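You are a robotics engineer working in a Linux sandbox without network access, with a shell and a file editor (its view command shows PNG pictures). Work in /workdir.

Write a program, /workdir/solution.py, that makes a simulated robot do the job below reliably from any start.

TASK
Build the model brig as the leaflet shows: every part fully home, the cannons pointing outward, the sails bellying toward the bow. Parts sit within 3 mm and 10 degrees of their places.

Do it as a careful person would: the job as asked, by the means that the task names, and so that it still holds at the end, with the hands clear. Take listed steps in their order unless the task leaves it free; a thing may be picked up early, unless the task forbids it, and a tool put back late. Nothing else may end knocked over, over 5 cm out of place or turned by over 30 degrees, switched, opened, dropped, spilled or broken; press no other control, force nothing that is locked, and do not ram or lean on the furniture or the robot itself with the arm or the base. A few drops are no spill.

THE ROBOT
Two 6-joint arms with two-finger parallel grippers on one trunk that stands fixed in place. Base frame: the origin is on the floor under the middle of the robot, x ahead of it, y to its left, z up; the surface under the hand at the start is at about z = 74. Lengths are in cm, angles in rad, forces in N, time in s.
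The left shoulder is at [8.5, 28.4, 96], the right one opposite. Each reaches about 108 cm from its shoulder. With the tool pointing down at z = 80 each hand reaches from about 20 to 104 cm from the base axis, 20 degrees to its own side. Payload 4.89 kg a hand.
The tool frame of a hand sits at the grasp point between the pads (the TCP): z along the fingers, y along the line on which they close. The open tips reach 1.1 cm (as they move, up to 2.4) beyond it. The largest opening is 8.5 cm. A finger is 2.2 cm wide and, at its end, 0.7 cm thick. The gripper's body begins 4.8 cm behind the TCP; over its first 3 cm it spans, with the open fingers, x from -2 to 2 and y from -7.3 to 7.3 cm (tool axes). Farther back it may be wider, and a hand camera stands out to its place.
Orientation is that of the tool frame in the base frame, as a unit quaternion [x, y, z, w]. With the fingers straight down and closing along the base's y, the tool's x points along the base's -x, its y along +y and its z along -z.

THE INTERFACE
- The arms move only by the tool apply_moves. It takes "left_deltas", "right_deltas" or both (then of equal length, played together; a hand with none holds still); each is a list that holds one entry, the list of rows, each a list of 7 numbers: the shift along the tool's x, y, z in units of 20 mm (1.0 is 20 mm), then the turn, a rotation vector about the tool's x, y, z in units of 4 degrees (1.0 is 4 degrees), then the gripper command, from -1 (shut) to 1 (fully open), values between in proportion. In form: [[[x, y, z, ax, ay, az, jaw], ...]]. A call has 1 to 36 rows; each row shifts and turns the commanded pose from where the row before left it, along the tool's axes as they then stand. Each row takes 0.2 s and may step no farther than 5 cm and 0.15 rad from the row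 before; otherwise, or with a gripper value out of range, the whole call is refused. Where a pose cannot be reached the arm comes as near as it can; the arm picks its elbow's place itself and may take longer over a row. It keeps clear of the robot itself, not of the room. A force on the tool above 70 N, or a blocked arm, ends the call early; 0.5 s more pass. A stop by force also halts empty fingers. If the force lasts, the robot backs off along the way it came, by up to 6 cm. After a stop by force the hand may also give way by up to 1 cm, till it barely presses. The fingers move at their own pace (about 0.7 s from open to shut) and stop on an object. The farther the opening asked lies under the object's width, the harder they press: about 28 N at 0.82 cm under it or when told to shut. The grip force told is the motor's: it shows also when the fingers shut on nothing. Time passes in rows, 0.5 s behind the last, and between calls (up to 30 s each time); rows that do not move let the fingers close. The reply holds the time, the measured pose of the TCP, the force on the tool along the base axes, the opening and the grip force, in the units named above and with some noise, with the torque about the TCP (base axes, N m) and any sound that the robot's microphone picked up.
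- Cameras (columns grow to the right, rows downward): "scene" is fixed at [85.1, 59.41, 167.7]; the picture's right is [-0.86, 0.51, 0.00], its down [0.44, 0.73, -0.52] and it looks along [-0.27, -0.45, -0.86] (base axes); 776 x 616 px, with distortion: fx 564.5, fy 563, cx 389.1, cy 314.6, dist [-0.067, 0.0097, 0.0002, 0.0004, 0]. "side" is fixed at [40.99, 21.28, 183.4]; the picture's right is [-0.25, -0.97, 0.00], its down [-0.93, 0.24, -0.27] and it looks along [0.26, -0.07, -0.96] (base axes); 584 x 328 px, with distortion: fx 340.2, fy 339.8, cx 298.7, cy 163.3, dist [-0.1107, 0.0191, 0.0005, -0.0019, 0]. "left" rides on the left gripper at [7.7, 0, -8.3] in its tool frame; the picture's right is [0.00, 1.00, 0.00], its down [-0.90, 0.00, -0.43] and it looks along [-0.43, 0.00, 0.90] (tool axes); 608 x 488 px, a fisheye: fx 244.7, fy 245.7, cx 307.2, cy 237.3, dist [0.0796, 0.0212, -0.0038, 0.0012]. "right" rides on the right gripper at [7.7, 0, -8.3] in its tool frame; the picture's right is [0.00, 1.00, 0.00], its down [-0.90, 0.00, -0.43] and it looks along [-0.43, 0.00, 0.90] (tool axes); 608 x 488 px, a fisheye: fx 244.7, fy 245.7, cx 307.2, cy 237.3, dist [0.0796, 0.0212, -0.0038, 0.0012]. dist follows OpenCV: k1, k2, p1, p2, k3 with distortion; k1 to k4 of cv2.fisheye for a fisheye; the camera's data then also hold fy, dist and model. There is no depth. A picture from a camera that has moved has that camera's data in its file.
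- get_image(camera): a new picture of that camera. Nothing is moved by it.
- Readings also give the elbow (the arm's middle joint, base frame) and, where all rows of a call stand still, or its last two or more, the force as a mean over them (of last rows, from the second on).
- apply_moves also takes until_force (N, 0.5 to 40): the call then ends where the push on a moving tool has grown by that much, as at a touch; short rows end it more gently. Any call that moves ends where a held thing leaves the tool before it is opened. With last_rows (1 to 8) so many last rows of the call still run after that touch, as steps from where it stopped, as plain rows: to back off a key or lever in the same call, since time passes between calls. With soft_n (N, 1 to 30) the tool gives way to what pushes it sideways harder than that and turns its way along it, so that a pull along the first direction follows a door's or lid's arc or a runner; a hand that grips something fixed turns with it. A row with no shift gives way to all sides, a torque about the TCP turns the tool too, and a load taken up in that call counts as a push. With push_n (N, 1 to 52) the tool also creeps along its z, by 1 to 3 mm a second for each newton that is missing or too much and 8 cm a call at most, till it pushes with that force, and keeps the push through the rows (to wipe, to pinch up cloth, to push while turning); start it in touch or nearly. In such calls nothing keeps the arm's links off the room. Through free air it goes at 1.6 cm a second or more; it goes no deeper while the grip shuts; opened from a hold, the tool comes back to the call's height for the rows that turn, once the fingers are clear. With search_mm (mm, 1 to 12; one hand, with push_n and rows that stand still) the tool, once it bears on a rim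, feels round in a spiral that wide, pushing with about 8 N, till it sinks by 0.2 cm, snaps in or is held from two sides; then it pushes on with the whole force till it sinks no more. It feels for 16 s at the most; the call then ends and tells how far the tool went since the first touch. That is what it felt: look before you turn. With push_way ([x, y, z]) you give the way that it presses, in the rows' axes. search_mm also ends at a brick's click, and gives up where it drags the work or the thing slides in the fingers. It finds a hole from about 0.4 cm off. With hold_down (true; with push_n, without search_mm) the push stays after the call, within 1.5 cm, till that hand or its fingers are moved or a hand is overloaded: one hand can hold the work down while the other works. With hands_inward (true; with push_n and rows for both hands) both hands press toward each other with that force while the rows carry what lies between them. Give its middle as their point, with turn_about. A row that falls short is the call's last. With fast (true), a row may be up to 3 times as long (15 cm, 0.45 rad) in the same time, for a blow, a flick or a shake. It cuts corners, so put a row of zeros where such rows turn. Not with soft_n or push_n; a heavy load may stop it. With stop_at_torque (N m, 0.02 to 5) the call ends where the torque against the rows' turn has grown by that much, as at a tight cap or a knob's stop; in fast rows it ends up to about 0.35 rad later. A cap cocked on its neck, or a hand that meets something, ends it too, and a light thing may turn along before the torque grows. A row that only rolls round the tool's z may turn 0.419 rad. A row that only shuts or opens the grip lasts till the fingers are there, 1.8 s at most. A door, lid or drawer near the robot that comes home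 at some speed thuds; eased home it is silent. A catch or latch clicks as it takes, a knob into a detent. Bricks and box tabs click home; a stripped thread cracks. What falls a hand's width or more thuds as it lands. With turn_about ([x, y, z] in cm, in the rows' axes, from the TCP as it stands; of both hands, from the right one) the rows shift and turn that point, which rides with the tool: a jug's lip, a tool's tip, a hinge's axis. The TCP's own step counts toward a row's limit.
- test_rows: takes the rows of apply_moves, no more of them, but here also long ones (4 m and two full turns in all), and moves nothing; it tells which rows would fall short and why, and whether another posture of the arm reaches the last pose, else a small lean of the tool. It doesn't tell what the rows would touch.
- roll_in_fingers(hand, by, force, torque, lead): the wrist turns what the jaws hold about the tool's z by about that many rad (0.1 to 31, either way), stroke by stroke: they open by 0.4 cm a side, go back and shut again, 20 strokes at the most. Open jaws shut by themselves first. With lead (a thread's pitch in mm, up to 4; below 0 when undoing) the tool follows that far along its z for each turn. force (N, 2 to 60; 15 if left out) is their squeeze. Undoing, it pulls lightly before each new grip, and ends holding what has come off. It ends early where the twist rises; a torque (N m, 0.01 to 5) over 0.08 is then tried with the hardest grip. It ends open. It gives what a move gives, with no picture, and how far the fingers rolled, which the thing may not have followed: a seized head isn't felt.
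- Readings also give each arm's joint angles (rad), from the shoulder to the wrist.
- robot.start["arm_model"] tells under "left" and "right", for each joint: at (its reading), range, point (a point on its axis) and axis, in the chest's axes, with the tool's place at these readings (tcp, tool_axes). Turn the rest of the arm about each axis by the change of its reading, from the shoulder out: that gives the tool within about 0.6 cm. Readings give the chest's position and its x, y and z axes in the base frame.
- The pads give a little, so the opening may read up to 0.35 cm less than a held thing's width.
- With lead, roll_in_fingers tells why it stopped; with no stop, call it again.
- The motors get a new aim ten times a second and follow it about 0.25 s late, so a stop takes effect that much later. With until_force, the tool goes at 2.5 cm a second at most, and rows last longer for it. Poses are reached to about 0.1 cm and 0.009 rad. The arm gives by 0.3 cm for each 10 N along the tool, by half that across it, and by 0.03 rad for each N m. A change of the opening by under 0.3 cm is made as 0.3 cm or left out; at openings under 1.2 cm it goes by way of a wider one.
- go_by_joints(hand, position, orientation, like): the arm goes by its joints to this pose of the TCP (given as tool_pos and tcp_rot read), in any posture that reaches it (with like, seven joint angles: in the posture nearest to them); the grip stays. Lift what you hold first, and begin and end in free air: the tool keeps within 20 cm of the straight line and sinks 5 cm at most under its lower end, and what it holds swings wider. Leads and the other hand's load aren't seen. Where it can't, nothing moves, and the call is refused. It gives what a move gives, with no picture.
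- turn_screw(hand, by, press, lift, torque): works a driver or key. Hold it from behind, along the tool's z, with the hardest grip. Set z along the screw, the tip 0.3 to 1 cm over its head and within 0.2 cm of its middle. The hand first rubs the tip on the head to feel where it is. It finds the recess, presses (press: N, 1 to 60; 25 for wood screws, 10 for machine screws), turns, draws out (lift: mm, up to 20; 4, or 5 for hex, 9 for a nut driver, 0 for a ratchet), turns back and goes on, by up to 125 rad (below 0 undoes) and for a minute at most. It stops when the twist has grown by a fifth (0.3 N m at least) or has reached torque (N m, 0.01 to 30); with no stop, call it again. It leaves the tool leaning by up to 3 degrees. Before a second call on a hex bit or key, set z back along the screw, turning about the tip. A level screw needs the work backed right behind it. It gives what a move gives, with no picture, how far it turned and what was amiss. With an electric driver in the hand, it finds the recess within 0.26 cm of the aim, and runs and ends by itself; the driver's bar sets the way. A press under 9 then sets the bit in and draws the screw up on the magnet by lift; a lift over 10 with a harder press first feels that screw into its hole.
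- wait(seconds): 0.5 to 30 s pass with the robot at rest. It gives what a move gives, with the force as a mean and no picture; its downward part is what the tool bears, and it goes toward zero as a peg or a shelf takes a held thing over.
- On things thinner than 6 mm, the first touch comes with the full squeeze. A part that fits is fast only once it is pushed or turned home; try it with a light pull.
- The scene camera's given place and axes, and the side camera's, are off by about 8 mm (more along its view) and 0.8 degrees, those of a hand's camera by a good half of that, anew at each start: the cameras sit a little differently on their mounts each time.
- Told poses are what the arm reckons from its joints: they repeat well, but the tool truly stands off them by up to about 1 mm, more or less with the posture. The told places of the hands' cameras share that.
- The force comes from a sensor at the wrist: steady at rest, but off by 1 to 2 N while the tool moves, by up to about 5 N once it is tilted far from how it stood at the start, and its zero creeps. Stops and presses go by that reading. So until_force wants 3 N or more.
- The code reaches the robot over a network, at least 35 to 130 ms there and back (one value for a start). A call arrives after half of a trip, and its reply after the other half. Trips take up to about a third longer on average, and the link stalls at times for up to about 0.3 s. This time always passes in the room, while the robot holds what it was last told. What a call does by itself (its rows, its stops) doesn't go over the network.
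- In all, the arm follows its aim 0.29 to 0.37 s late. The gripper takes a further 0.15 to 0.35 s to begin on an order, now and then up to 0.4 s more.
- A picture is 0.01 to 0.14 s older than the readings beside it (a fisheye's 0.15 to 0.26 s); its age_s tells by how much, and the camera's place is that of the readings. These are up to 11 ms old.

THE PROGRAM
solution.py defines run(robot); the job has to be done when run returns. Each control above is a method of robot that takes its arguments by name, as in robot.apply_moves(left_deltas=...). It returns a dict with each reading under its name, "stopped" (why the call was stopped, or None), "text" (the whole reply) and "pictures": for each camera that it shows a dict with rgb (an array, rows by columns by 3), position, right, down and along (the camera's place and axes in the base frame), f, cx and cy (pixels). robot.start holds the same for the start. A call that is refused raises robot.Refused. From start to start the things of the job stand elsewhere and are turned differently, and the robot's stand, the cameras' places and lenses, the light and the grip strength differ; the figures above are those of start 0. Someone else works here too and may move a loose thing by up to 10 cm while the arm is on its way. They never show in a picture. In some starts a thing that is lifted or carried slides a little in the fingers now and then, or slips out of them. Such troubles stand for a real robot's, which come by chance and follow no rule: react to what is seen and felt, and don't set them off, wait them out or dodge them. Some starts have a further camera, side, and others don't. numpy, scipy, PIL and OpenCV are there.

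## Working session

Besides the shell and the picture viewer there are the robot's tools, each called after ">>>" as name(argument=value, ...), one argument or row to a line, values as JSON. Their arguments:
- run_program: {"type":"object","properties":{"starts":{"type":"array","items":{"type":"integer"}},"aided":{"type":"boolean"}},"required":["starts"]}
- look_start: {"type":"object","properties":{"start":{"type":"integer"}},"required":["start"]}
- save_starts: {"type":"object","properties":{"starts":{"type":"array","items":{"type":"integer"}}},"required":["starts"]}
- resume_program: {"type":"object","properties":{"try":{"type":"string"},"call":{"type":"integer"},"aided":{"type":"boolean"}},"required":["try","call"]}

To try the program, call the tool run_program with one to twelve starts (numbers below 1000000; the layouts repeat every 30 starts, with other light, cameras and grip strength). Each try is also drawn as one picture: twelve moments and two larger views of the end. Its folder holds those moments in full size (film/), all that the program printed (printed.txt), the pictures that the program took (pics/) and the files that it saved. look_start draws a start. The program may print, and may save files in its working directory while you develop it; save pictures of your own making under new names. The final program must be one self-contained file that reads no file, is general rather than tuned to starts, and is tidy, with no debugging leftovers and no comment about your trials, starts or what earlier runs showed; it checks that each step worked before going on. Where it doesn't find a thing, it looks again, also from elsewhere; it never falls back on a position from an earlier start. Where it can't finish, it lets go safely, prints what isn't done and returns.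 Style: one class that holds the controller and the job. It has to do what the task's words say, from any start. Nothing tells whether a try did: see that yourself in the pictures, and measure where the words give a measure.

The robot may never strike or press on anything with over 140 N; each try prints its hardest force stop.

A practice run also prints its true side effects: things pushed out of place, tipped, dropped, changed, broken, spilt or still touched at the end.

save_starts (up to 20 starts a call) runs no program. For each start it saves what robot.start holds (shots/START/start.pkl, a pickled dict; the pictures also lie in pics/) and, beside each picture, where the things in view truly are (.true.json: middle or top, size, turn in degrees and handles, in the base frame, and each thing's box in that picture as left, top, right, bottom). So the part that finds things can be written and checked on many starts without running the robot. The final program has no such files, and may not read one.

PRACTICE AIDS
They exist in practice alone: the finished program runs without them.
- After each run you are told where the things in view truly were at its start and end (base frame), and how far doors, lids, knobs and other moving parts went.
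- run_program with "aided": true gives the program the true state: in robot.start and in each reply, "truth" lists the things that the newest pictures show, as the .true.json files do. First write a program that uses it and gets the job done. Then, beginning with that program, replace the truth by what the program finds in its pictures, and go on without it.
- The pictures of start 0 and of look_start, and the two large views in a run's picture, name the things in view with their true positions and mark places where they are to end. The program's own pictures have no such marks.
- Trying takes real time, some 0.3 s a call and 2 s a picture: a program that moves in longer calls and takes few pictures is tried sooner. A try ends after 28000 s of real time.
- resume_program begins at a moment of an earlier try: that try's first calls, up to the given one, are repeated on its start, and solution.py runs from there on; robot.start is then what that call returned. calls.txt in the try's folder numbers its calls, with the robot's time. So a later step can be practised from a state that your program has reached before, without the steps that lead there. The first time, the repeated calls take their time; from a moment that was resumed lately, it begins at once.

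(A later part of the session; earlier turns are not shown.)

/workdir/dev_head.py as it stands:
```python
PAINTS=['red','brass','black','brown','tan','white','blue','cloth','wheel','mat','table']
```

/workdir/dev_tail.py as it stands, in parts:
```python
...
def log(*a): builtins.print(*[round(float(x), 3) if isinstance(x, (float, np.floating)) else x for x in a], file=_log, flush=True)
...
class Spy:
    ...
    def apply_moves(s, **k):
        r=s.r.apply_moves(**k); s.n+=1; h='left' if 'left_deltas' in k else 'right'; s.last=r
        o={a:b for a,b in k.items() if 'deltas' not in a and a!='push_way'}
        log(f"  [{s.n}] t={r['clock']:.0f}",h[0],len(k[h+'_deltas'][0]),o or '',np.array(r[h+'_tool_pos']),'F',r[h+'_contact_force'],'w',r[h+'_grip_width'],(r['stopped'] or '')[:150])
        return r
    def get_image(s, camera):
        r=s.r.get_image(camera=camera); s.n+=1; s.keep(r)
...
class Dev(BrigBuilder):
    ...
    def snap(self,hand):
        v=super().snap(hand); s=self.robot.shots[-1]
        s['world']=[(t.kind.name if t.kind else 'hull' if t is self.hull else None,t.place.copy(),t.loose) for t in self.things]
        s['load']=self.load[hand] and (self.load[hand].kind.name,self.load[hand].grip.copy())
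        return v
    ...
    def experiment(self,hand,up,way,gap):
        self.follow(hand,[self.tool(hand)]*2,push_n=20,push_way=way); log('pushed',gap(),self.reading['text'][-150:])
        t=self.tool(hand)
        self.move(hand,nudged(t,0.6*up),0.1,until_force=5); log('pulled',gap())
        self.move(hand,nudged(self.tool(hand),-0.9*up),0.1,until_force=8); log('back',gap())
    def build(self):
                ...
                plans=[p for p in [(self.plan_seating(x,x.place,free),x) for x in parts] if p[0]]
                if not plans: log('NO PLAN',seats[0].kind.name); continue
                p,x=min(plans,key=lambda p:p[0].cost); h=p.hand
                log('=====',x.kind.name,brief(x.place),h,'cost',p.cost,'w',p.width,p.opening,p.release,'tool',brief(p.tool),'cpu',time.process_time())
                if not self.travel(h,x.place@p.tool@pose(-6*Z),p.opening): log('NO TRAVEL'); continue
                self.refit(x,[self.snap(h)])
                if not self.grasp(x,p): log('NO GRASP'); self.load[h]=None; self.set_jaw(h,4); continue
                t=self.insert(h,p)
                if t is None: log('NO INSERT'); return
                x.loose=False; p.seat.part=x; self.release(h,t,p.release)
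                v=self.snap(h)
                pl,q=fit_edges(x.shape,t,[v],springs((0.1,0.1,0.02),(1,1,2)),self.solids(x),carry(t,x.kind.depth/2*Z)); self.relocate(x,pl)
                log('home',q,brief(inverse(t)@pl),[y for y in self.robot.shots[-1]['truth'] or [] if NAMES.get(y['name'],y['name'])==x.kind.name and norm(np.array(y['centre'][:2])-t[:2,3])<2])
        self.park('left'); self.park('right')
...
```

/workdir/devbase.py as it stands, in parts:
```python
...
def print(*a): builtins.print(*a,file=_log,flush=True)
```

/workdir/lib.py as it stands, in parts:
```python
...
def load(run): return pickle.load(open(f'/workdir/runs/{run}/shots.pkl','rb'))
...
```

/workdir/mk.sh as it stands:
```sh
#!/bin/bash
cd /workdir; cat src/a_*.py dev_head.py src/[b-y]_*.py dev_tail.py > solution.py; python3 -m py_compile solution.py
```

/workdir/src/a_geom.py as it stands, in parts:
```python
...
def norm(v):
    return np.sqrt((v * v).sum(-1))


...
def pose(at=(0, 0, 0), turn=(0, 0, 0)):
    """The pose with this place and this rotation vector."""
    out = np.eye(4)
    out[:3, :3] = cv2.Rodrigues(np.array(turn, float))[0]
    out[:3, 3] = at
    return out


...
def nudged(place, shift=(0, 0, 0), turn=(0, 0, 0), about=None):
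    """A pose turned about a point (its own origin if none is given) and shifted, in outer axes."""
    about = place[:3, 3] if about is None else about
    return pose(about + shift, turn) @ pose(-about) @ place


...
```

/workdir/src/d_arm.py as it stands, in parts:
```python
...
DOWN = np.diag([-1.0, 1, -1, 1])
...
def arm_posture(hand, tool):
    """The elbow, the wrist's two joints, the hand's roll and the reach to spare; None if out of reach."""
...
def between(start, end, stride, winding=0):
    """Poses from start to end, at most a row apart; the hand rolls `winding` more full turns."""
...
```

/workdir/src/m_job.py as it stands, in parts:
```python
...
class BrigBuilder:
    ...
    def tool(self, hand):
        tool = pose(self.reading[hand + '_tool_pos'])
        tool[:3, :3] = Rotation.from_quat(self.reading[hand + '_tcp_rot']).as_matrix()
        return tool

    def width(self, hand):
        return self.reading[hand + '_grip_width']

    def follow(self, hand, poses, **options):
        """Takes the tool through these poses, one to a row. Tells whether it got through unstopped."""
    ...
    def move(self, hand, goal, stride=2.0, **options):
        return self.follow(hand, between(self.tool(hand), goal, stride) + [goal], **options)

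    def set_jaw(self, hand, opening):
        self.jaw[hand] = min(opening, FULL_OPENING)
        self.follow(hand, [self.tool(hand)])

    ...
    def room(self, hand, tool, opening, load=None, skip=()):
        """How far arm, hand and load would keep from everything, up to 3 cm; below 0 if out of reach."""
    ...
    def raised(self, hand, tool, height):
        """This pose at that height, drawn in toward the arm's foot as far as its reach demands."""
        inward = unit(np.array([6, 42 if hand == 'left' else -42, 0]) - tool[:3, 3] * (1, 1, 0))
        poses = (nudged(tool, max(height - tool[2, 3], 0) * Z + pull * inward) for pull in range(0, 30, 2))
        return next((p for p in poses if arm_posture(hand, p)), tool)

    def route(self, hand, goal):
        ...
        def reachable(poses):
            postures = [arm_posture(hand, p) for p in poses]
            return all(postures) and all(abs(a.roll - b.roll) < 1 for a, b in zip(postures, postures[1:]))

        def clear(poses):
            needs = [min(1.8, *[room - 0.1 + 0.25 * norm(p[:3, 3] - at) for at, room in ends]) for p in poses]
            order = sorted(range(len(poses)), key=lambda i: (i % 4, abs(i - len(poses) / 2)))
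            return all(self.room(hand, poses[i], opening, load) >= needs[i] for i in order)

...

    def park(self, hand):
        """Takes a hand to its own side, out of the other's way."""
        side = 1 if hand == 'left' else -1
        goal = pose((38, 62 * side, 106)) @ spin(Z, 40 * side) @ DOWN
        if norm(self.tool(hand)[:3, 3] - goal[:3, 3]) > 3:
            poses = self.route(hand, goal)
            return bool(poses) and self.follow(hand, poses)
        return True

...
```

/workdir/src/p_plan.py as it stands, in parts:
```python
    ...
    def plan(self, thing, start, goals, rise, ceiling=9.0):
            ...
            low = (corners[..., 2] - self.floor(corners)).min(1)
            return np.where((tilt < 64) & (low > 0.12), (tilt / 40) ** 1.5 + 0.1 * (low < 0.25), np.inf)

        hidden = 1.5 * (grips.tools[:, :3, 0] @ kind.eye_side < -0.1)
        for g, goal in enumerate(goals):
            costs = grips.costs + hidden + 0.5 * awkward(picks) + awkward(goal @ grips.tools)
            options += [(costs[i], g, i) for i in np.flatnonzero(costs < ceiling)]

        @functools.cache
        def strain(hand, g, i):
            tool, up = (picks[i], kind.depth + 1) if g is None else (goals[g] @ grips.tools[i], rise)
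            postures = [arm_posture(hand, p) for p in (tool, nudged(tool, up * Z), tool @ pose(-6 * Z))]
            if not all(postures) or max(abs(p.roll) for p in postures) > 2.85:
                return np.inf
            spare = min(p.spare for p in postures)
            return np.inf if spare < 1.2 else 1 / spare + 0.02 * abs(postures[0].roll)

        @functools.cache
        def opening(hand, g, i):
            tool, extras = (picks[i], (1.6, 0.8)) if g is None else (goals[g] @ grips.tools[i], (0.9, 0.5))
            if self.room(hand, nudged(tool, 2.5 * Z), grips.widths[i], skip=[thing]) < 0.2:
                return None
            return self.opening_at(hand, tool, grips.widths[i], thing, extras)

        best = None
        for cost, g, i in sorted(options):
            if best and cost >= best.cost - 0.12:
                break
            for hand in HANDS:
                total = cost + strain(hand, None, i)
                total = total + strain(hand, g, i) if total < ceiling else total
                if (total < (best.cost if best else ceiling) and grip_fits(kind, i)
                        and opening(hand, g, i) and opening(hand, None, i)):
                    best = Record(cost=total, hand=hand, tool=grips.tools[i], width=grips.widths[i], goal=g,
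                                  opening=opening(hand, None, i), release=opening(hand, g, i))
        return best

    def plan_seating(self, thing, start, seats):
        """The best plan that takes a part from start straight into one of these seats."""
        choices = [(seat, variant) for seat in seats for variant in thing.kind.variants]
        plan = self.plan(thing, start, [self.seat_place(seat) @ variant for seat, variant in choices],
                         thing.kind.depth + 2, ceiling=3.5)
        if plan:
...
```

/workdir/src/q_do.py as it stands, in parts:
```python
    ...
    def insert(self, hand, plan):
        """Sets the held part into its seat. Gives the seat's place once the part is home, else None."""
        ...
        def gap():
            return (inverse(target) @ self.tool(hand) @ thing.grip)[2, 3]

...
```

```bash
cd /workdir; grep -v '^  \[' runs/009_start0/log.txt | cut -c1-260; tail -12 runs/009_start0/log.txt | cut -c1-250; echo; tail -22 runs/009_start1/log.txt | cut -c1-250
```

```text
calibrated right 5 0.904 [70.05 11.58 82.11] -90.041 [-0.29 -0.46  0.14]
calibrated left 5 0.913 [70.   11.58 82.1 ] -90.061 [-0.27  0.15 -0.73]
refit cannon 0.557 moved [ 0.02 -0.13  0.  ] [ 0.  -0.  -0.5]
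refit cannon 0.554 moved [-0.05 -0.01  0.  ] [ 0.  -0.   0.1]
refit cannon 0.543 moved [-0.01 -0.04  0.01] [-0.   0.   1.1]
refit cannon 0.49 moved [-0.05 -0.08 -0.  ] [-0.   0.   1.1]
refit deck house 0.511 moved [-0.01 -0.02 -0.02] [ 0.  -0.  -0.4]
refit boat 0.74 moved [ 0.   -0.    0.02] [-0.   0.   0.1]
refit helm 0.491 moved [0.02 0.   0.01] [ 0.  -0.   0.3]
refit mast 0.49 moved [0.05 0.01 0.02] [-0.1 -0.1  0.4]
refit wide sail 0.764 moved [ 0.04 -0.03  0.  ] [-0.3  1.4  0.1]
refit topmast 0.532 moved [-0.01  0.03 -0.01] [ 0.  -0.  -0.2]
refit narrow sail 0.715 moved [ 0.07 -0.02 -0.1 ] [-0.5 -0.7  0.2]
refit pennant 0.451 moved [ 0.    0.01 -0.01] [-0.  -0.  -1.4]
refit mast 0.523 moved [ 0.02  0.01 -0.02] [-0.2  0.1  1.5]
refit wide sail 0.714 moved [ 0.01 -0.01 -0.13] [-0.   1.5 -0. ]
refit topmast 0.504 moved [ 0.04 -0.01 -0.03] [ 0.  -0.1  0.8]
refit narrow sail 0.767 moved [-0.   -0.01 -0.11] [-0.2  1.2  0. ]
===== cannon [56.53 14.48 74.8 ] [ -0.   -0.  100.1] left cost 0.629 w 1.6 3.2 2.5 tool [0.   0.   3.15] [127.3 127.3   0. ] cpu 3.502
refit cannon 0.587 moved [ 0.01 -0.01 -0.  ] [ 0.  -0.  -0.8]
refit_load 0.489 shift [0.03 0.02 0.  ] turn [-0.1   0.82 -0.07]
seat [67.07  5.99 81.61] shift [-0.05 -0.01  0.  ] turn [ 0.   -0.   -0.07]
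gap -0.003
pushed -0.042 turn about the tool's z of: [3.316, -2.618]
chest position: [-0.04, 0.0, 96.01]
chest axes: [[1.0, 0.0, 0.0006], [0.0, 1.0, 0.0], [-0.0006, 0.0, 1.0]]
pulled -0.043
back -0.043
home 0.55 [-0.01  0.02  0.  ] [ 0.2  0.  -1.4] [{'name': 'ship cannon', 'centre': [66.3, 6.0, 82.9], 'size': [1.6, 4.2, 2.5], 'yaw': -90.0, 'tilt': 0, 'foot_top_z': [81.6, 84.1]}]
===== cannon [57.71  7.7  74.81] [-0.   0.  42.1] left cost 0.622 w 1.6 3.2 2.5 tool [0.   0.   3.15] [127.3 127.3   0. ] cpu 4.426
refit cannon 0.669 moved [ 0.   -0.03  0.  ] [ 0.  -0.  -0.8]
refit_load 0.491 shift [0.04 0.01 0.  ] turn [-0.12  0.62 -0.32]
seat [67.08 14.48 81.61] shift [-0.05 -0.01  0.  ] turn [ 0.   -0.   -0.08]
gap 0.046
pushed 0.016 turn about the tool's z of: [3.142, -2.793]
chest position: [-0.04, 0.0, 96.01]
chest axes: [[1.0, 0.0, 0.0006], [0.0, 1.0, 0.0], [-0.0006, 0.0, 1.0]]
pulled 0.016
back 0.016
home 0.552 [ 0.02 -0.05  0.  ] [ 0.5 -0.3 -0.2] [{'name': 'ship cannon', 'centre': [66.3, 14.5, 82.9], 'size': [1.6, 4.2, 2.5], 'yaw': -91.0, 'tilt': 0, 'foot_top_z': [81.6, 84.1]}]
===== cannon [50.71  6.89 74.8 ] [  -0.    -0.  -136.9] left cost 0.645 w 1.6 3.2 2.5 tool [0.   0.   3.15] [ 127.3 -127.3    0. ] cpu 5.132
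refit cannon 0.661 moved [ 0.02 -0.04  0.  ] [ 0.   0.  -0.3]
refit_load 0.59 shift [-0.12  0.   -0.  ] turn [-0.05 -0.29 -0.15]
seat [72.89  6.   81.61] shift [-0.03  0.    0.  ] turn [0.   0.   0.02]
gap -0.021
pushed -0.031 turn about the tool's z of: [3.316, -2.618]
chest position: [-0.03, 0.0, 96.01]
chest axes: [[1.0, 0.0, 0.0005], [0.0, 1.0, 0.0], [-0.0005, 0.0, 1.0]]
pulled -0.031
back -0.031
home 0.462 [-0.01 -0.07 -0.  ] [ 0.2 -0.   0.5] [{'name': 'ship cannon', 'centre': [73.7, 6.0, 82.9], 'size': [1.6, 4.2, 2.5], 'yaw': 90.0, 'tilt': 0, 'foot_top_z': [81.6, 84.1]}]
===== cannon [69.39 51.06 74.8 ] [  0.   -0.  -45.5] left cost 2.134 w 4.1 4.9 5.0 tool [0.   0.7  3.64] [  0. 180.   0.] cpu 5.614
refit cannon 0.543 moved [0.   0.05 0.  ] [-0.  -0.   1.3]
refit_load 0.717 shift [ 0.01 -0.07 -0.  ] turn [0.07 0.23 0.09]
seat [72.92 14.53 81.61] shift [-0.01  0.04 -0.  ] turn [-0.   -0.    0.03]
gap 0.001
pushed -0.239 turn about the tool's z of: [1.571, -4.363]
chest position: [-0.02, 0.0, 96.01]
chest axes: [[1.0, 0.0, 0.0004], [0.0, 1.0, 0.0], [-0.0004, 0.0, 1.0]]
pulled -0.239
back -0.239
home 0.585 [ 0.01 -0.01 -0.  ] [-0.   0.1  0.3] [{'name': 'ship cannon', 'centre': [73.7, 14.5, 82.9], 'size': [1.6, 4.2, 2.5], 'yaw': 90.0, 'tilt': 0, 'foot_top_z': [81.6, 84.1]}]
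===== boat [58.7   1.5  74.82] [-0.   0.  12.1] left cost 0.121 w 2.2 3.8 3.1 tool [0.   0.   3.73] [  0. 180.   0.] cpu 5.909
refit boat 0.8 moved [-0.02 -0.01  0.01] [ 0.  -0.  -0.1]
refit_load 0.75 shift [ 0.06 -0.01 -0.01] turn [ 0.17 -0.32 -0.45]
seat [70.   10.24 81.61] shift [-0.02 -0.   -0.  ] turn [-0.    0.    0.03]
gap 0.002
pushed -0.078 turn about the tool's z of: [1.745, -4.363]
chest position: [-0.03, 0.0, 96.01]
chest axes: [[1.0, 0.0, 0.0005], [0.0, 1.0, 0.0], [-0.0005, 0.0, 1.0]]
pulled -0.078
back -0.078
home 0.82 [-0.01  0.04  0.  ] [ 0.1 -0.1 -0.3] [{'name': 'ship boat', 'centre': [70.0, 10.2, 82.8], 'size': [5.9, 2.2, 2.4], 'yaw': -90.0, 'tilt': 0, 'foot_top_z': [81.6, 84.0]}]
===== deck house [55.42 -9.21 74.78] [ 0.  -0.  98.6] left cost 0.387 w 4.2 5.8 5.1 tool [0.   0.   3.94] [180.   0.   0.] cpu 6.249
refit deck house 0.69 moved [ 0.04  0.01 -0.01] [ 0.  -0.   0.1]
refit_load 0.761 shift [-0.05  0.01  0.  ] turn [-0.08 -0.13 -0.02]
seat [69.99 23.28 81.61] shift [-0.05  0.    0.  ] turn [ 0.    0.   -0.02]
gap -0.034
pushed -0.044 t the tool's z of: [1.571, -4.538]
chest position: [-0.03, -0.01, 96.01]
chest axes: [[1.0, 0.0, 0.0005], [0.0, 1.0, 0.0001], [-0.0005, -0.0001, 1.0]]
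pulled -0.044
back -0.044
home 0.684 [-0.02  0.02 -0.  ] [-0.1 -0.2  0.2] [{'name': 'deck house', 'centre': [70.0, 23.3, 83.5], 'size': [5.0, 4.2, 3.8], 'yaw': 90.0, 'tilt': 0, 'foot_top_z': [81.6, 85.4]}]
===== helm [48.92  1.11 74.81] [ 0.  -0.  16.3] left cost 0.342 w 1.8 3.4 2.3 tool [0.   0.   3.84] [127.3 127.3   0. ] cpu 6.603
refit helm 0.656 moved [-0.02 -0.01  0.  ] [-0.  -0.  -0.4]
NO INSERT
cpu 6.744
home 0.684 [-0.02  0.02 -0.  ] [-0.1 -0.2  0.2] [{'name': 'deck house', 'centre': [70.0, 23.3, 83.5], 'size': [5.0, 4.2, 3.8], 'yaw': 90.0, 'tilt': 0, 'foot_top_z': [81.6, 85.4]}]
===== helm [48.92  1.11 74.81] [ 0.  -0.  16.3] left cost 0.342 w 1.8 3.4 2.3 tool [0.   0.   3.84] [127.3 127.3   0. ] cpu 6.603
  [150] t=266 l 11  [48.95  1.01 84.76] F [0.2, -0.1, 0.7] w 3.46 
  [151] picture 38 left
refit helm 0.656 moved [-0.02 -0.01  0.  ] [-0.  -0.  -0.4]
  [152] t=267 l 3  [48.89  1.06 81.12] F [0.0, 0.0, 0.8] w 3.46 
  [153] t=269 l 6 {'until_force': 8} [48.88  1.17 78.66] F [-0.1, 0.0, 0.9] w 3.46 
  [154] t=271 l 1  [48.88  1.17 78.66] F [-0.1, 0.6, 1.1] w 1.8 
  [155] t=273 l 5  [48.91  1.13 80.67] F [-0.3, -0.2, 0.3] w 1.8 
  [156] t=275 l 20  [59.01 14.18 91.62] F [-0.1, 0.1, 0.8] w 0.0 stopped in row 10 (left hand): the held thing left the tool; the commanded pose is now the measured one
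NO INSERT
cpu 6.744

  [57] t=94 l 2 {'push_n': 20} [67.98  6.02 84.77] F [-5.3, 2.1, 19.5] w 1.61 
pushed -0.018  turn about the tool's z of: [3.316, -2.618]
chest position: [-0.04, 0.0, 96.0]
chest axes: [[1.0, 0.0, 0.0005], [0.0, 1.0, 0.0], [-0.0005, 0.0, 1.0]]
  [58] t=96 l 7 {'until_force': 5} [67.98  6.02 84.77] F [-0.5, -0.5, 2.0] w 1.61 stopped in row 2 (left hand): the force on the tool changed by as much as was asked; the commanded pose now lies on the row's line, as far along as th
pulled -0.018
  [59] t=97 l 11 {'until_force': 8} [67.97  6.02 84.77] F [-0.2, 0.0, 1.3] w 1.61 stopped in row 6 (left hand): the force on the tool changed by as much as was asked; the commanded pose now lies on the row's line, as far along as th
back -0.018
  [60] t=98 l 1  [67.97  6.03 84.77] F [-0.3, 0.0, 0.7] w 2.48 
  [61] t=100 l 5  [67.95  6.04 90.76] F [-0.3, -0.4, -0.5] w 2.48 
  [62] picture 22 left
home 0.457 [ 0.04 -0.03  0.  ] [ 0.2 -0.2  0.9] [{'name': 'ship cannon', 'centre': [68.7, 6.0, 82.9], 'size': [1.6, 4.2, 2.5], 'yaw': 90.0, 'tilt': 0, 'foot_top_z': [81.6, 84.1]}]
===== cannon [55.31 13.52 74.8 ] [ -0.   -0.  -83.2] left cost 0.618 w 1.6 3.2 2.5 tool [0.   0.   3.15] [ 127.3 -127.3    0. ] cpu 6.015
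  [63] t=104 l 11  [55.29 13.55 83.95] F [-0.4, -0.3, -0.3] w 3.16 
  [64] picture 23 left
refit cannon 0.558 moved [-0.04  0.02  0.  ] [ 0.  0. -1.]
  [65] t=106 l 3  [55.27 13.53 80.47] F [-0.5, 0.1, 0.0] w 3.16 
  [66] t=108 l 7 {'until_force': 8} [55.42 13.56 77.92] F [-0.6, 0.3, 0.5] w 3.16 
  [67] t=110 l 1  [55.41 13.56 77.92] F [-0.3, 0.2, 0.6] w 1.61 
  [68] t=111 l 5  [55.38 13.55 79.91] F [-0.4, 0.0, -0.7] w 1.61 
NO INSERT
cpu 6.148
```

```bash
cd /workdir && python3 - <<'E'
s=open('src/m_job.py').read()
a=s.index("        def clear(poses):"); b=s.index("    def park(")
s=s[:a]+'''        @functools.cache
        def leg(i, j):
            a, b = stops[i], stops[j]
            if np.allclose(a, b):
                return [], []
            for winding in (0, -1, 1):
                poses = between(a, b, 2.0, winding)
                if reachable([a] * bool(arm_posture(hand, a)) + poses):
                    poses.sort(key=lambda p: p[0, 3] * 997 % 1)
                    return between(a, b, 3.5 if load else 4.5, winding) + [b], [[p, None] for p in poses]
            return None

        def clear(checks, margin):
            for check in checks:
                if check[1] is None:
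                    check[1] = self.room(hand, check[0], opening, load)
                if check[1] < min(margin, *[room - 0.1 + margin / 8 * norm(check[0][:3, 3] - at) for at, room in ends]):
                    return False
            return True

        stops, ways = [start, goal], [(0, 1)]
        for z in np.arange(min(start[2, 3], goal[2, 3]) + 3, 126, 4):
            n = len(stops)
            front = pose((45, (start[1, 3] + goal[1, 3]) / 2, z)) @ DOWN
            stops += [self.raised(hand, start, z), self.raised(hand, goal, z), front]
            ways.insert(n // 3 + 1, (0, n, n + 1, 1))
            ways += [(0, n, n + 2, n + 1, 1)] * int(z > 100)
        for margin, way in itertools.product((1.8, 0.9, 0.3), ways):
            legs = [leg(i, j) for i, j in zip(way, way[1:])]
            if all(legs) and all(clear(checks, margin) for _, checks in legs):
                return [p for poses, _ in legs for p in poses] + [goal]
        return None

'''+s[b:]
s=s.replace('''                    poses.sort(key=lambda p: p[0, 3] * 997 % 1)
                    return between(a, b, 3.5 if load else 4.5, winding) + [b], [[p, None] for p in poses]''','''                    checks = [[p, None] for first in range(4) for p in poses[first::4]]
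                    return between(a, b, 3.5 if load else 4.5, winding) + [b], checks''')
open('src/m_job.py','w').write(s)
s=open('dev_tail.py').read()
s=s.replace('''        self.follow(hand,[self.tool(hand)]*2,push_n=20,push_way=way); log('pushed',gap(),self.reading['text'][-150:])
        t=self.tool(hand)
        self.move(hand,nudged(t,0.6*up),0.1,until_force=5); log('pulled',gap())
        self.move(hand,nudged(self.tool(hand),-0.9*up),0.1,until_force=8); log('back',gap())''','''        self.move(hand,nudged(self.tool(hand),0.5*up),0.1,until_force=4); log('pulled before push',gap()); fast=self.reading['stopped']
        self.move(hand,nudged(self.tool(hand),-0.9*up),0.15,until_force=6); log('back',gap())
        self.follow(hand,[self.tool(hand)]*2,push_n=20,push_way=way); log('pushed',gap())
        if not fast:
            self.move(hand,nudged(self.tool(hand),0.5*up),0.1,until_force=4); log('pulled',gap())
            self.move(hand,nudged(self.tool(hand),-0.9*up),0.15,until_force=8); log('back',gap())''')
s=s.replace("if t is None: log('NO INSERT'); return","""if t is None:
                    log('NO INSERT')
                    if self.width(h)>0.3: return
                    self.load[h]=None; self.set_jaw(h,4); self.snap(h); continue""")
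s=s.replace("""        return r
    def get_image""","""        for k2 in r:
            if 'sound' in k2 or 'heard' in k2: log('SOUND',k2,r[k2])
        return r
    def get_image""")
open('dev_tail.py','w').write(s)
E
./mk.sh; sed -n '/^40/,+3p' runs/009_start0/calls.txt | cut -c1-300; tail -3 runs/009_start0/calls.txt | cut -c1-400
```

```text
40 69.2 s apply_moves
41 69.3 s get_image
42 71.5 s apply_moves
43 71.7 s get_image
154 270.8 s apply_moves
155 272.6 s apply_moves
156 275.3 s apply_moves
```

>>> run_program(
  starts=[0,1,9,7],
  aided=true,
)

```text
start 0: the program ran to its end; ended at 622 s after 303 calls; force stops 0; side effects: brig topmast1 is still touched; picture: runs/010_start0/film.png
truly, at the start (base frame, cm): ship cannon middle [70.0, 51.7, 76.1], turned 135.0 degrees; ship cannon middle [51.2, 6.3, 76.1], turned 43.0 degrees; ship cannon middle [57.2, 8.3, 76.1], turned -139.0 degrees; ship cannon middle [55.7, 14.4, 76.1], turned -81.0 degrees; deck house middle [55.4, -9.2, 76.7], turned 99.0 degrees; ship boat middle [58.7, 1.5, 76.0], turned 12.0 degrees; ship helm middle [48.9, 1.1, 76.8], turned 16.0 degrees; thick mast middle [76.0, -22.0, 80.9], turned -90.0 degrees; wide sail middle [73.0, 46.2, 78.9], turned -90.0 degrees; topmast middle [81.9, -14.5, 79.5], turned 167.0 degrees; narrow sail middle [57.0, 46.2, 79.1], turned -90.0 degrees; pennant middle [54.8, -16.3, 76.8], turned 10.0 degrees; thick mast middle [76.0, -29.0, 80.9], turned -90.0 degrees; wide sail middle [73.0, 38.7, 78.9], turned -90.0 degrees; topmast middle [48.6, -16.5, 79.5], turned 10.0 degrees; narrow sail middle [57.0, 38.7, 79.1], turned -90.0 degrees
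truly, at the end (base frame, cm): ship cannon middle [73.7, 14.5, 82.9], turned 90.0 degrees; ship cannon middle [73.7, 6.0, 82.9], turned 90.0 degrees; ship cannon middle [66.3, 14.5, 82.9], turned -91.0 degrees; ship cannon middle [66.3, 6.0, 82.9], turned -90.0 degrees; deck house middle [70.0, 23.3, 83.5], turned 90.0 degrees; ship boat middle [70.0, 10.2, 82.8], turned -90.0 degrees; ship helm middle [70.0, 28.4, 83.6], turned 89.0 degrees; thick mast middle [70.0, 18.3, 86.1], turned -90.0 degrees; wide sail middle [70.0, 0.7, 88.0], turned -90.0 degrees; topmast middle [81.9, -14.5, 79.5], turned 167.0 degrees; narrow sail middle [57.0, 46.2, 79.1], turned -90.0 degrees; pennant middle [54.8, -16.3, 76.8], turned 10.0 degrees; thick mast middle [70.0, 1.5, 86.1], turned -90.0 degrees; wide sail middle [70.0, 17.4, 88.0], turned -92.0 degrees; topmast middle [70.1, 18.3, 97.8], turned 92.0 degrees; narrow sail middle [57.0, 38.7, 79.1], turned -90.0 degrees

start 1: the program ran to its end; ended at 684 s after 370 calls; force stops 0; side effects: none; picture: runs/010_start1/film.png
truly, at the start (base frame, cm): ship cannon middle [44.0, 24.7, 76.1], turned 111.0 degrees; ship cannon middle [43.8, -4.4, 76.1], turned -17.0 degrees; ship cannon middle [56.1, 13.7, 76.1], turned 97.0 degrees; ship cannon middle [55.4, 7.8, 76.1], turned -178.0 degrees; deck house middle [53.7, -3.6, 76.7], turned -61.0 degrees; ship boat middle [51.5, 6.5, 76.0], turned -84.0 degrees; ship helm middle [54.5, -10.7, 76.8], turned -110.0 degrees; thick mast middle [71.0, -22.0, 80.9], turned -90.0 degrees; wide sail middle [68.0, 46.2, 78.9], turned -90.0 degrees; topmast middle [46.7, -27.6, 79.5], turned 122.0 degrees; narrow sail middle [52.0, 46.2, 79.1], turned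 -90.0 degrees; pennant middle [66.9, -20.4, 76.8], turned 126.0 degrees; thick mast middle [71.0, -29.0, 80.9], turned -90.0 degrees; wide sail middle [68.0, 38.7, 78.9], turned -90.0 degrees; topmast middle [60.0, -33.7, 79.5], turned 150.0 degrees; narrow sail middle [52.0, 38.7, 79.1], turned -90.0 degrees
truly, at the end (base frame, cm): ship cannon middle [68.7, 6.0, 82.9], turned 90.0 degrees; ship cannon middle [61.3, 6.0, 82.9], turned -90.0 degrees; ship cannon middle [68.7, 14.5, 82.9], turned 90.0 degrees; ship cannon middle [61.3, 14.5, 82.9], turned -89.0 degrees; deck house middle [65.0, 23.3, 83.5], turned -90.0 degrees; ship boat middle [65.0, 10.3, 82.8], turned -90.0 degrees; ship helm middle [65.0, 28.4, 83.6], turned -89.0 degrees; thick mast middle [65.0, 18.3, 86.1], turned -90.0 degrees; wide sail middle [65.0, 0.6, 88.0], turned -90.0 degrees; topmast middle [65.0, 1.4, 95.6], turned 90.0 degrees; narrow sail middle [65.1, 0.6, 96.4], turned -90.0 degrees; pennant middle [65.1, 0.0, 101.0], turned -90.0 degrees; thick mast middle [65.0, 1.5, 86.1], turned -90.0 degrees; wide sail middle [65.0, 17.4, 88.0], turned -90.0 degrees; topmast middle [65.0, 18.2, 95.6], turned 180.0 degrees; narrow sail middle [65.0, 17.4, 96.4], turned -90.0 degrees

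start 9: the program ran to its end; ended at 659 s after 306 calls; force stops 0; side effects: brig topmast0 is still touched; picture: runs/010_start9/film.png
truly, at the start (base frame, cm): ship cannon middle [57.6, 22.1, 76.1], turned -72.0 degrees; ship cannon middle [67.9, -12.3, 76.1], turned -23.0 degrees; ship cannon middle [72.3, 9.3, 76.1], turned -173.0 degrees; ship cannon middle [71.1, 3.0, 76.1], turned 36.0 degrees; deck house middle [58.6, -9.9, 76.7], turned 82.0 degrees; ship boat middle [66.5, -3.5, 76.0], turned -84.0 degrees; ship helm middle [67.8, 13.0, 76.8], turned -2.0 degrees; thick mast middle [86.0, -32.0, 80.9], turned -90.0 degrees; wide sail middle [83.0, 36.2, 78.9], turned -90.0 degrees; topmast middle [89.0, -43.9, 79.5], turned -25.0 degrees; narrow sail middle [67.0, 36.2, 79.1], turned -90.0 degrees; pennant middle [73.5, -43.2, 76.8], turned -171.0 degrees; thick mast middle [86.0, -39.0, 80.9], turned -90.0 degrees; wide sail middle [83.0, 28.7, 78.9], turned -90.0 degrees; topmast middle [90.5, -34.0, 79.5], turned -179.0 degrees; narrow sail middle [67.0, 28.7, 79.1], turned -90.0 degrees
truly, at the end (base frame, cm): ship cannon middle [76.1, 4.5, 82.9], turned -90.0 degrees; ship cannon middle [76.0, -4.0, 82.9], turned -90.0 degrees; ship cannon middle [83.4, -4.0, 82.9], turned 91.0 degrees; ship cannon middle [83.5, 4.5, 82.9], turned 89.0 degrees; deck house middle [79.8, 13.2, 83.5], turned 90.0 degrees; ship boat middle [79.7, 0.2, 82.8], turned -90.0 degrees; ship helm middle [79.8, 18.3, 83.6], turned 90.0 degrees; thick mast middle [79.8, 8.2, 86.1], turned -90.0 degrees; wide sail middle [79.8, 7.4, 88.0], turned -90.0 degrees; topmast middle [80.0, -8.7, 98.0], turned 0.0 degrees; narrow sail middle [67.0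, 36.2, 79.1], turned -90.0 degrees; pennant middle [73.5, -43.2, 76.8], turned -171.0 degrees; thick mast middle [79.7, -8.6, 86.1], turned -90.0 degrees; wide sail middle [79.8, -9.4, 88.0], turned -89.0 degrees; topmast middle [90.5, -34.0, 79.5], turned -179.0 degrees; narrow sail middle [67.0, 28.7, 79.1], turned -90.0 degrees

start 7: the program ran to its end; ended at 647 s after 341 calls; force stops 0; side effects: none; picture: runs/010_start7/film.png
truly, at the start (base frame, cm): ship cannon middle [48.7, 27.9, 76.1], turned 39.0 degrees; ship cannon middle [51.9, 16.7, 76.1], turned -88.0 degrees; ship cannon middle [55.3, 2.0, 76.1], turned -29.0 degrees; ship cannon middle [61.2, 14.7, 76.1], turned -180.0 degrees; deck house middle [52.6, -9.6, 76.7], turned -140.0 degrees; ship boat middle [61.6, 2.6, 76.0], turned -96.0 degrees; ship helm middle [51.4, -3.4, 76.8], turned 91.0 degrees; thick mast middle [76.0, -27.0, 80.9], turned -90.0 degrees; wide sail middle [73.0, 41.2, 78.9], turned -90.0 degrees; topmast middle [49.5, -28.9, 79.5], turned -18.0 degrees; narrow sail middle [57.0, 41.2, 79.1], turned -90.0 degrees; pennant middle [71.0, -38.4, 76.8], turned 9.0 degrees; thick mast middle [76.0, -34.0, 80.9], turned -90.0 degrees; wide sail middle [73.0, 33.7, 78.9], turned -90.0 degrees; topmast middle [54.9, -35.7, 79.5], turned -4.0 degrees; narrow sail middle [57.0, 33.7, 79.1], turned -90.0 degrees
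truly, at the end (base frame, cm): ship cannon middle [73.6, 9.5, 82.9], turned 90.0 degrees; ship cannon middle [66.2, 1.1, 82.9], turned -91.0 degrees; ship cannon middle [66.2, 9.5, 82.9], turned -90.0 degrees; ship cannon middle [73.6, 1.0, 82.9], turned 90.0 degrees; deck house middle [70.0, 18.3, 83.5], turned 90.0 degrees; ship boat middle [61.6, 2.6, 76.0], turned -96.0 degrees; ship helm middle [70.0, 23.4, 83.6], turned 90.0 degrees; thick mast middle [70.0, 13.3, 86.1], turned -90.0 degrees; wide sail middle [70.0, 12.4, 88.0], turned -88.0 degrees; topmast middle [70.0, 13.2, 95.6], turned 0.0 degrees; narrow sail middle [70.0, 12.4, 96.4], turned -89.0 degrees; pennant middle [69.9, -5.0, 101.0], turned -90.0 degrees; thick mast middle [69.9, -3.5, 86.1], turned -90.0 degrees; wide sail middle [69.9, -4.4, 88.0], turned -90.0 degrees; topmast middle [69.9, -3.6, 95.6], turned 0.0 degrees; narrow sail middle [69.9, -4.5, 96.4], turned -90.0 degrees
```

```bash
cd /workdir; cat > sumlog.py <<'E'
import sys,re
for run in sys.argv[1:]:
    print('##',run); line=''
    for l in open(f'runs/{run}/log.txt'):
        l=l.rstrip()
        if l.startswith('====='):
            print(line); m=re.search(r'===== (\D+) \[.*\] (left|right) cost (\S+)',l); line=f'{m[1]} {m[2][0]} c{m[3]}:'
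        elif not line: continue
        elif l.startswith('refit_load'): line+=' L'+re.sub(r'\s+',' ',l[11:]).replace('shift ','').replace('turn ','').replace('[ ','[')
        elif l.startswith('seat'): line+=' S'+re.sub(r'\s+',' ',l.split('shift')[1]).replace('turn ','').replace('[ ','[')
        elif l.startswith('refit'): line+=' R'+l.split(' moved')[0].split()[-1]
        elif l.startswith('home'): line+=' H'+l[5:9]
        elif l.startswith('  ['):
            if 'stopped' in l and 'as much as was asked' not in l and 'search' not in l: line+=' STOP'+l[l.index('stopped')+7:][:70]
        elif not l.startswith(('back','pulled','pushed','SOUND')): line+=' '+l.replace('gap after search','srch').replace('gap ','g')
    print(line)
E
python3 sumlog.py 010_start0 010_start9 | sed 's/-0\. /0 /g; s/0\. /0 /g' | cut -c1-420; grep -h SOUND runs/010*/log.txt | sort | uniq -c; grep -h 'pulled before' runs/010*/log.txt | awk '{printf "%s ",$4}'
```

```text
## 010_start0

cannon l c0.628: R0.546 L0.465 [0.05 -0.04 0 ] [-0.04 0.94 0.25] S [-0.03 -0.02 0 ] [0 0 -0.06] g0.019 H0.57
cannon l c0.622: R0.665 L0.476 [-0.03 -0.03 0 ] [-0.13 0.32 -0.42] S [-0.03 -0.03 0 ] [0 0 -0.08] g-0.014 H0.51
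cannon l c0.645: R0.67 L0.595 [-0.04 -0.04 0 ] [-0.02 0.09 0.26] S [-0.03 -0.03 0 ] [0 0 -0.05] g0.228 srch 0.258 L0.528 [0.14 -0.03 0 ] [0.02 -0.04 0.3 ] S [-0.02 -0.05 0 ] [0 0 -0.02] g0.714 srch 0.183 H0.46
cannon l c2.135: R0.569 L0.677 [-0.01 -0.1 0 ] [0.1 0.24 -0.08] S [-0.05 -0.01 0 ] [0 0 -0.01] g-0.009 H0.52
boat l c0.121: R0.8 L0.736 [0.05 -0.03 0 ] [-0.14 -0.06 -0.13] S [-0.07 -0.01 0 ] [0 0 -0.04] g0.005 H0.82
deck house l c0.387: R0.661 L0.779 [-0.04 0 0.01] [-0.29 0.02 0.19] S [-0.08 0 0 ] [0 0 -0.03] g-0.022 H0.69
helm l c0.342: R0.674 L0.623 [0.03 -0.03 0 ] [0.07 0.46 -0.01] S [-0.03 -0.01 0 ] [0 0 -0.04] g0.008 H0.62
mast r c0.134: R0.495 L0.464 [-0.1 0.01 0 ] [-0.07 -0.7 -0.05] S [0.04 0.01 0 ] [0 0 0.01] g0.065 H0.53
mast r c0.541: R0.474 L0.497 [-0.16 -0.01 0.06] [-0.05 -1.33 -0.05] S [0.08 -0.01 0 ] [0 0 -0.01] g0.071 H0.45
wide sail l c0.599: R0.686 L0.535 [-0.06 -0.02 0 ] [-0.01 -0.33 -0.7 ] S [-0.05 -0.06 0 ] [0.59 0.06 0.2 ] g0.08 H0.65
wide sail l c0.629: R0.678 L0.529 [0.01 -0.04 0 ] [0.07 -0.2 -0.05] S [-0.09 -0.04 0 ] [0.33 -0.51 -0.67] g0.222 srch 0.172 H0.68
topmast l c0.114: R0.633 L0.586 [0.2 -0.03 0.01] [0 0.05 0.2 ] S [-0.01 0.06 0 ] [-0.71 -0.23 0.01] g1.793 srch 0.603 L0.565 [0.04 0 0 ] [-0.25 0.36 0.52] S [-0.09 -0.01 0 ] [0 -0.55 -0.14] g0.62 srch 0.537 L0.582 [0.11 0.02 0.01] [-0.2 0.36 0.06] S [0.03 0 0 ] [0.23 0.27 0.28] g0.53 srch 0.468 L0.586 [0.03 0.02 0 ] [-0.01 0.07 0.2 ] S [0.08 -0.01 0 ] [-0.03 0.46 0.08] g0.495 srch 0.414 NO INSERT cpu 9.498
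## 010_start9

cannon l c0.675: R0.518 L0.419 [-0.02 0 0 ] [-0.04 0.79 0.39] S [0 -0.02 0.01] [0 0 0.] g0.024 H0.47
cannon r c0.705: R0.531 L0.408 [-0.06 0 0 ] [-0.1 0.34 -0.1 ] S [0.02 0.03 0 ] [0 0 -0.11] g0.43 srch -0.001 H0.46
cannon l c1.641: R0.609 L0.556 [-0.1 0.01 0 ] [0.02 -0.35 -0.34] S [-0.14 -0.14 0.01] [0 0 -0.39] g0.01 H0.38
cannon l c2.635: R0.605 L0.578 [0.02 -0.05 -0.01] [0.09 0.47 -0.37] S [0.02 -0.17 0 ] [0 0 -0.17] g0.575 srch -0.006 H0.42
boat l c0.285: R0.77 L0.603 [0 0.02 -0.01] [0.05 -0.23 0.42] S [-0.19 -0.14 0 ] [0 0 -0.4] g0.015 H0.76
deck house l c0.449: R0.622 L0.716 [-0.02 0.03 0.01] [-0.04 0.19 0.01] S [-0.06 -0.12 0 ] [0 0 -0.11] g0.497 srch -0.003 H0.59
helm l c0.409: R0.562 L0.608 [-0.08 0.04 0 ] [0.18 0.12 -0.02] S [-0.23 -0.07 0 ] [0 0 -0.12] g-0.014 H0.60
mast r c0.231: R0.493 L0.513 [0 -0.01 -0.01] [0.25 0.47 0.31] S [-0.04 -0.03 0 ] [0 0 0.02] g2.242 srch 0.084 H0.49
mast r c0.582: R0.48 L0.486 [-0.13 0.01 0.05] [0.15 -1.02 -0.02] S [-0.23 -0.03 0 ] [0 0 -0.11] g2.057 srch 0.025 H0.47
wide sail l c0.713: R0.665 L0.43 [-0.04 0.02 0 ] [-0.15 0.16 0.28] S [0.07 -0.14 0 ] [0.58 0.05 -0.25] g0.175 H0.51
wide sail l c1.387: R0.549 L0.682 [-0.05 0 0 ] [0.08 -0.48 -0.33] S [-0.02 -0.03 0 ] [-0.49 0.05 -0.51] g0.127 H0.62
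topmast r c0.378: R0.463 L0.532 [-0.05 0.03 0 ] [-0.09 -0.17 -0.2 ] S [0.16 0.01 0 ] [0.53 0.45 -0.08] g0.477 srch 0.438 L0.501 [0.15 0.01 0.01] [0.22 0.36 -0.01] S [-0.04 -0.01 0 ] [0.04 -0.24 0 ] g0.432 srch 0.423 L0.502 [0.16 -0.02 0 ] [0.26 1.28 0.06] S [-0.01 0.04 0 ] [-0.05 -0.04 -0.11] g0.432 srch 0.393 L0.531 [0.07 0.03 0 ] [-0.05 0.55 0.06] S [0.02 0 0 ] [-0.11 0.05 -0.08] g0.439 srch 0.252 NO INSERT cpu 14.
0.499 0.486 0.663 0.471 0.525 0.488 0.498 0.515 0.071 0.57 0.192 0.531 0.506 0.506 0.441 0.528 0.483 0.527 0.608 0.512 0.583 0.574 0.254 0.209 0.568 0.587 0.585 0.464 0.448 0.419 -0.358 0.405 0.471 0.433 0.551 0.63 0.534 0.649 0.603 0.621 0.582 0.591 0.494 -0.002 0.517 0.484 0.535 0.487 0.416 0.494 0.035 0.675 0.604 
```

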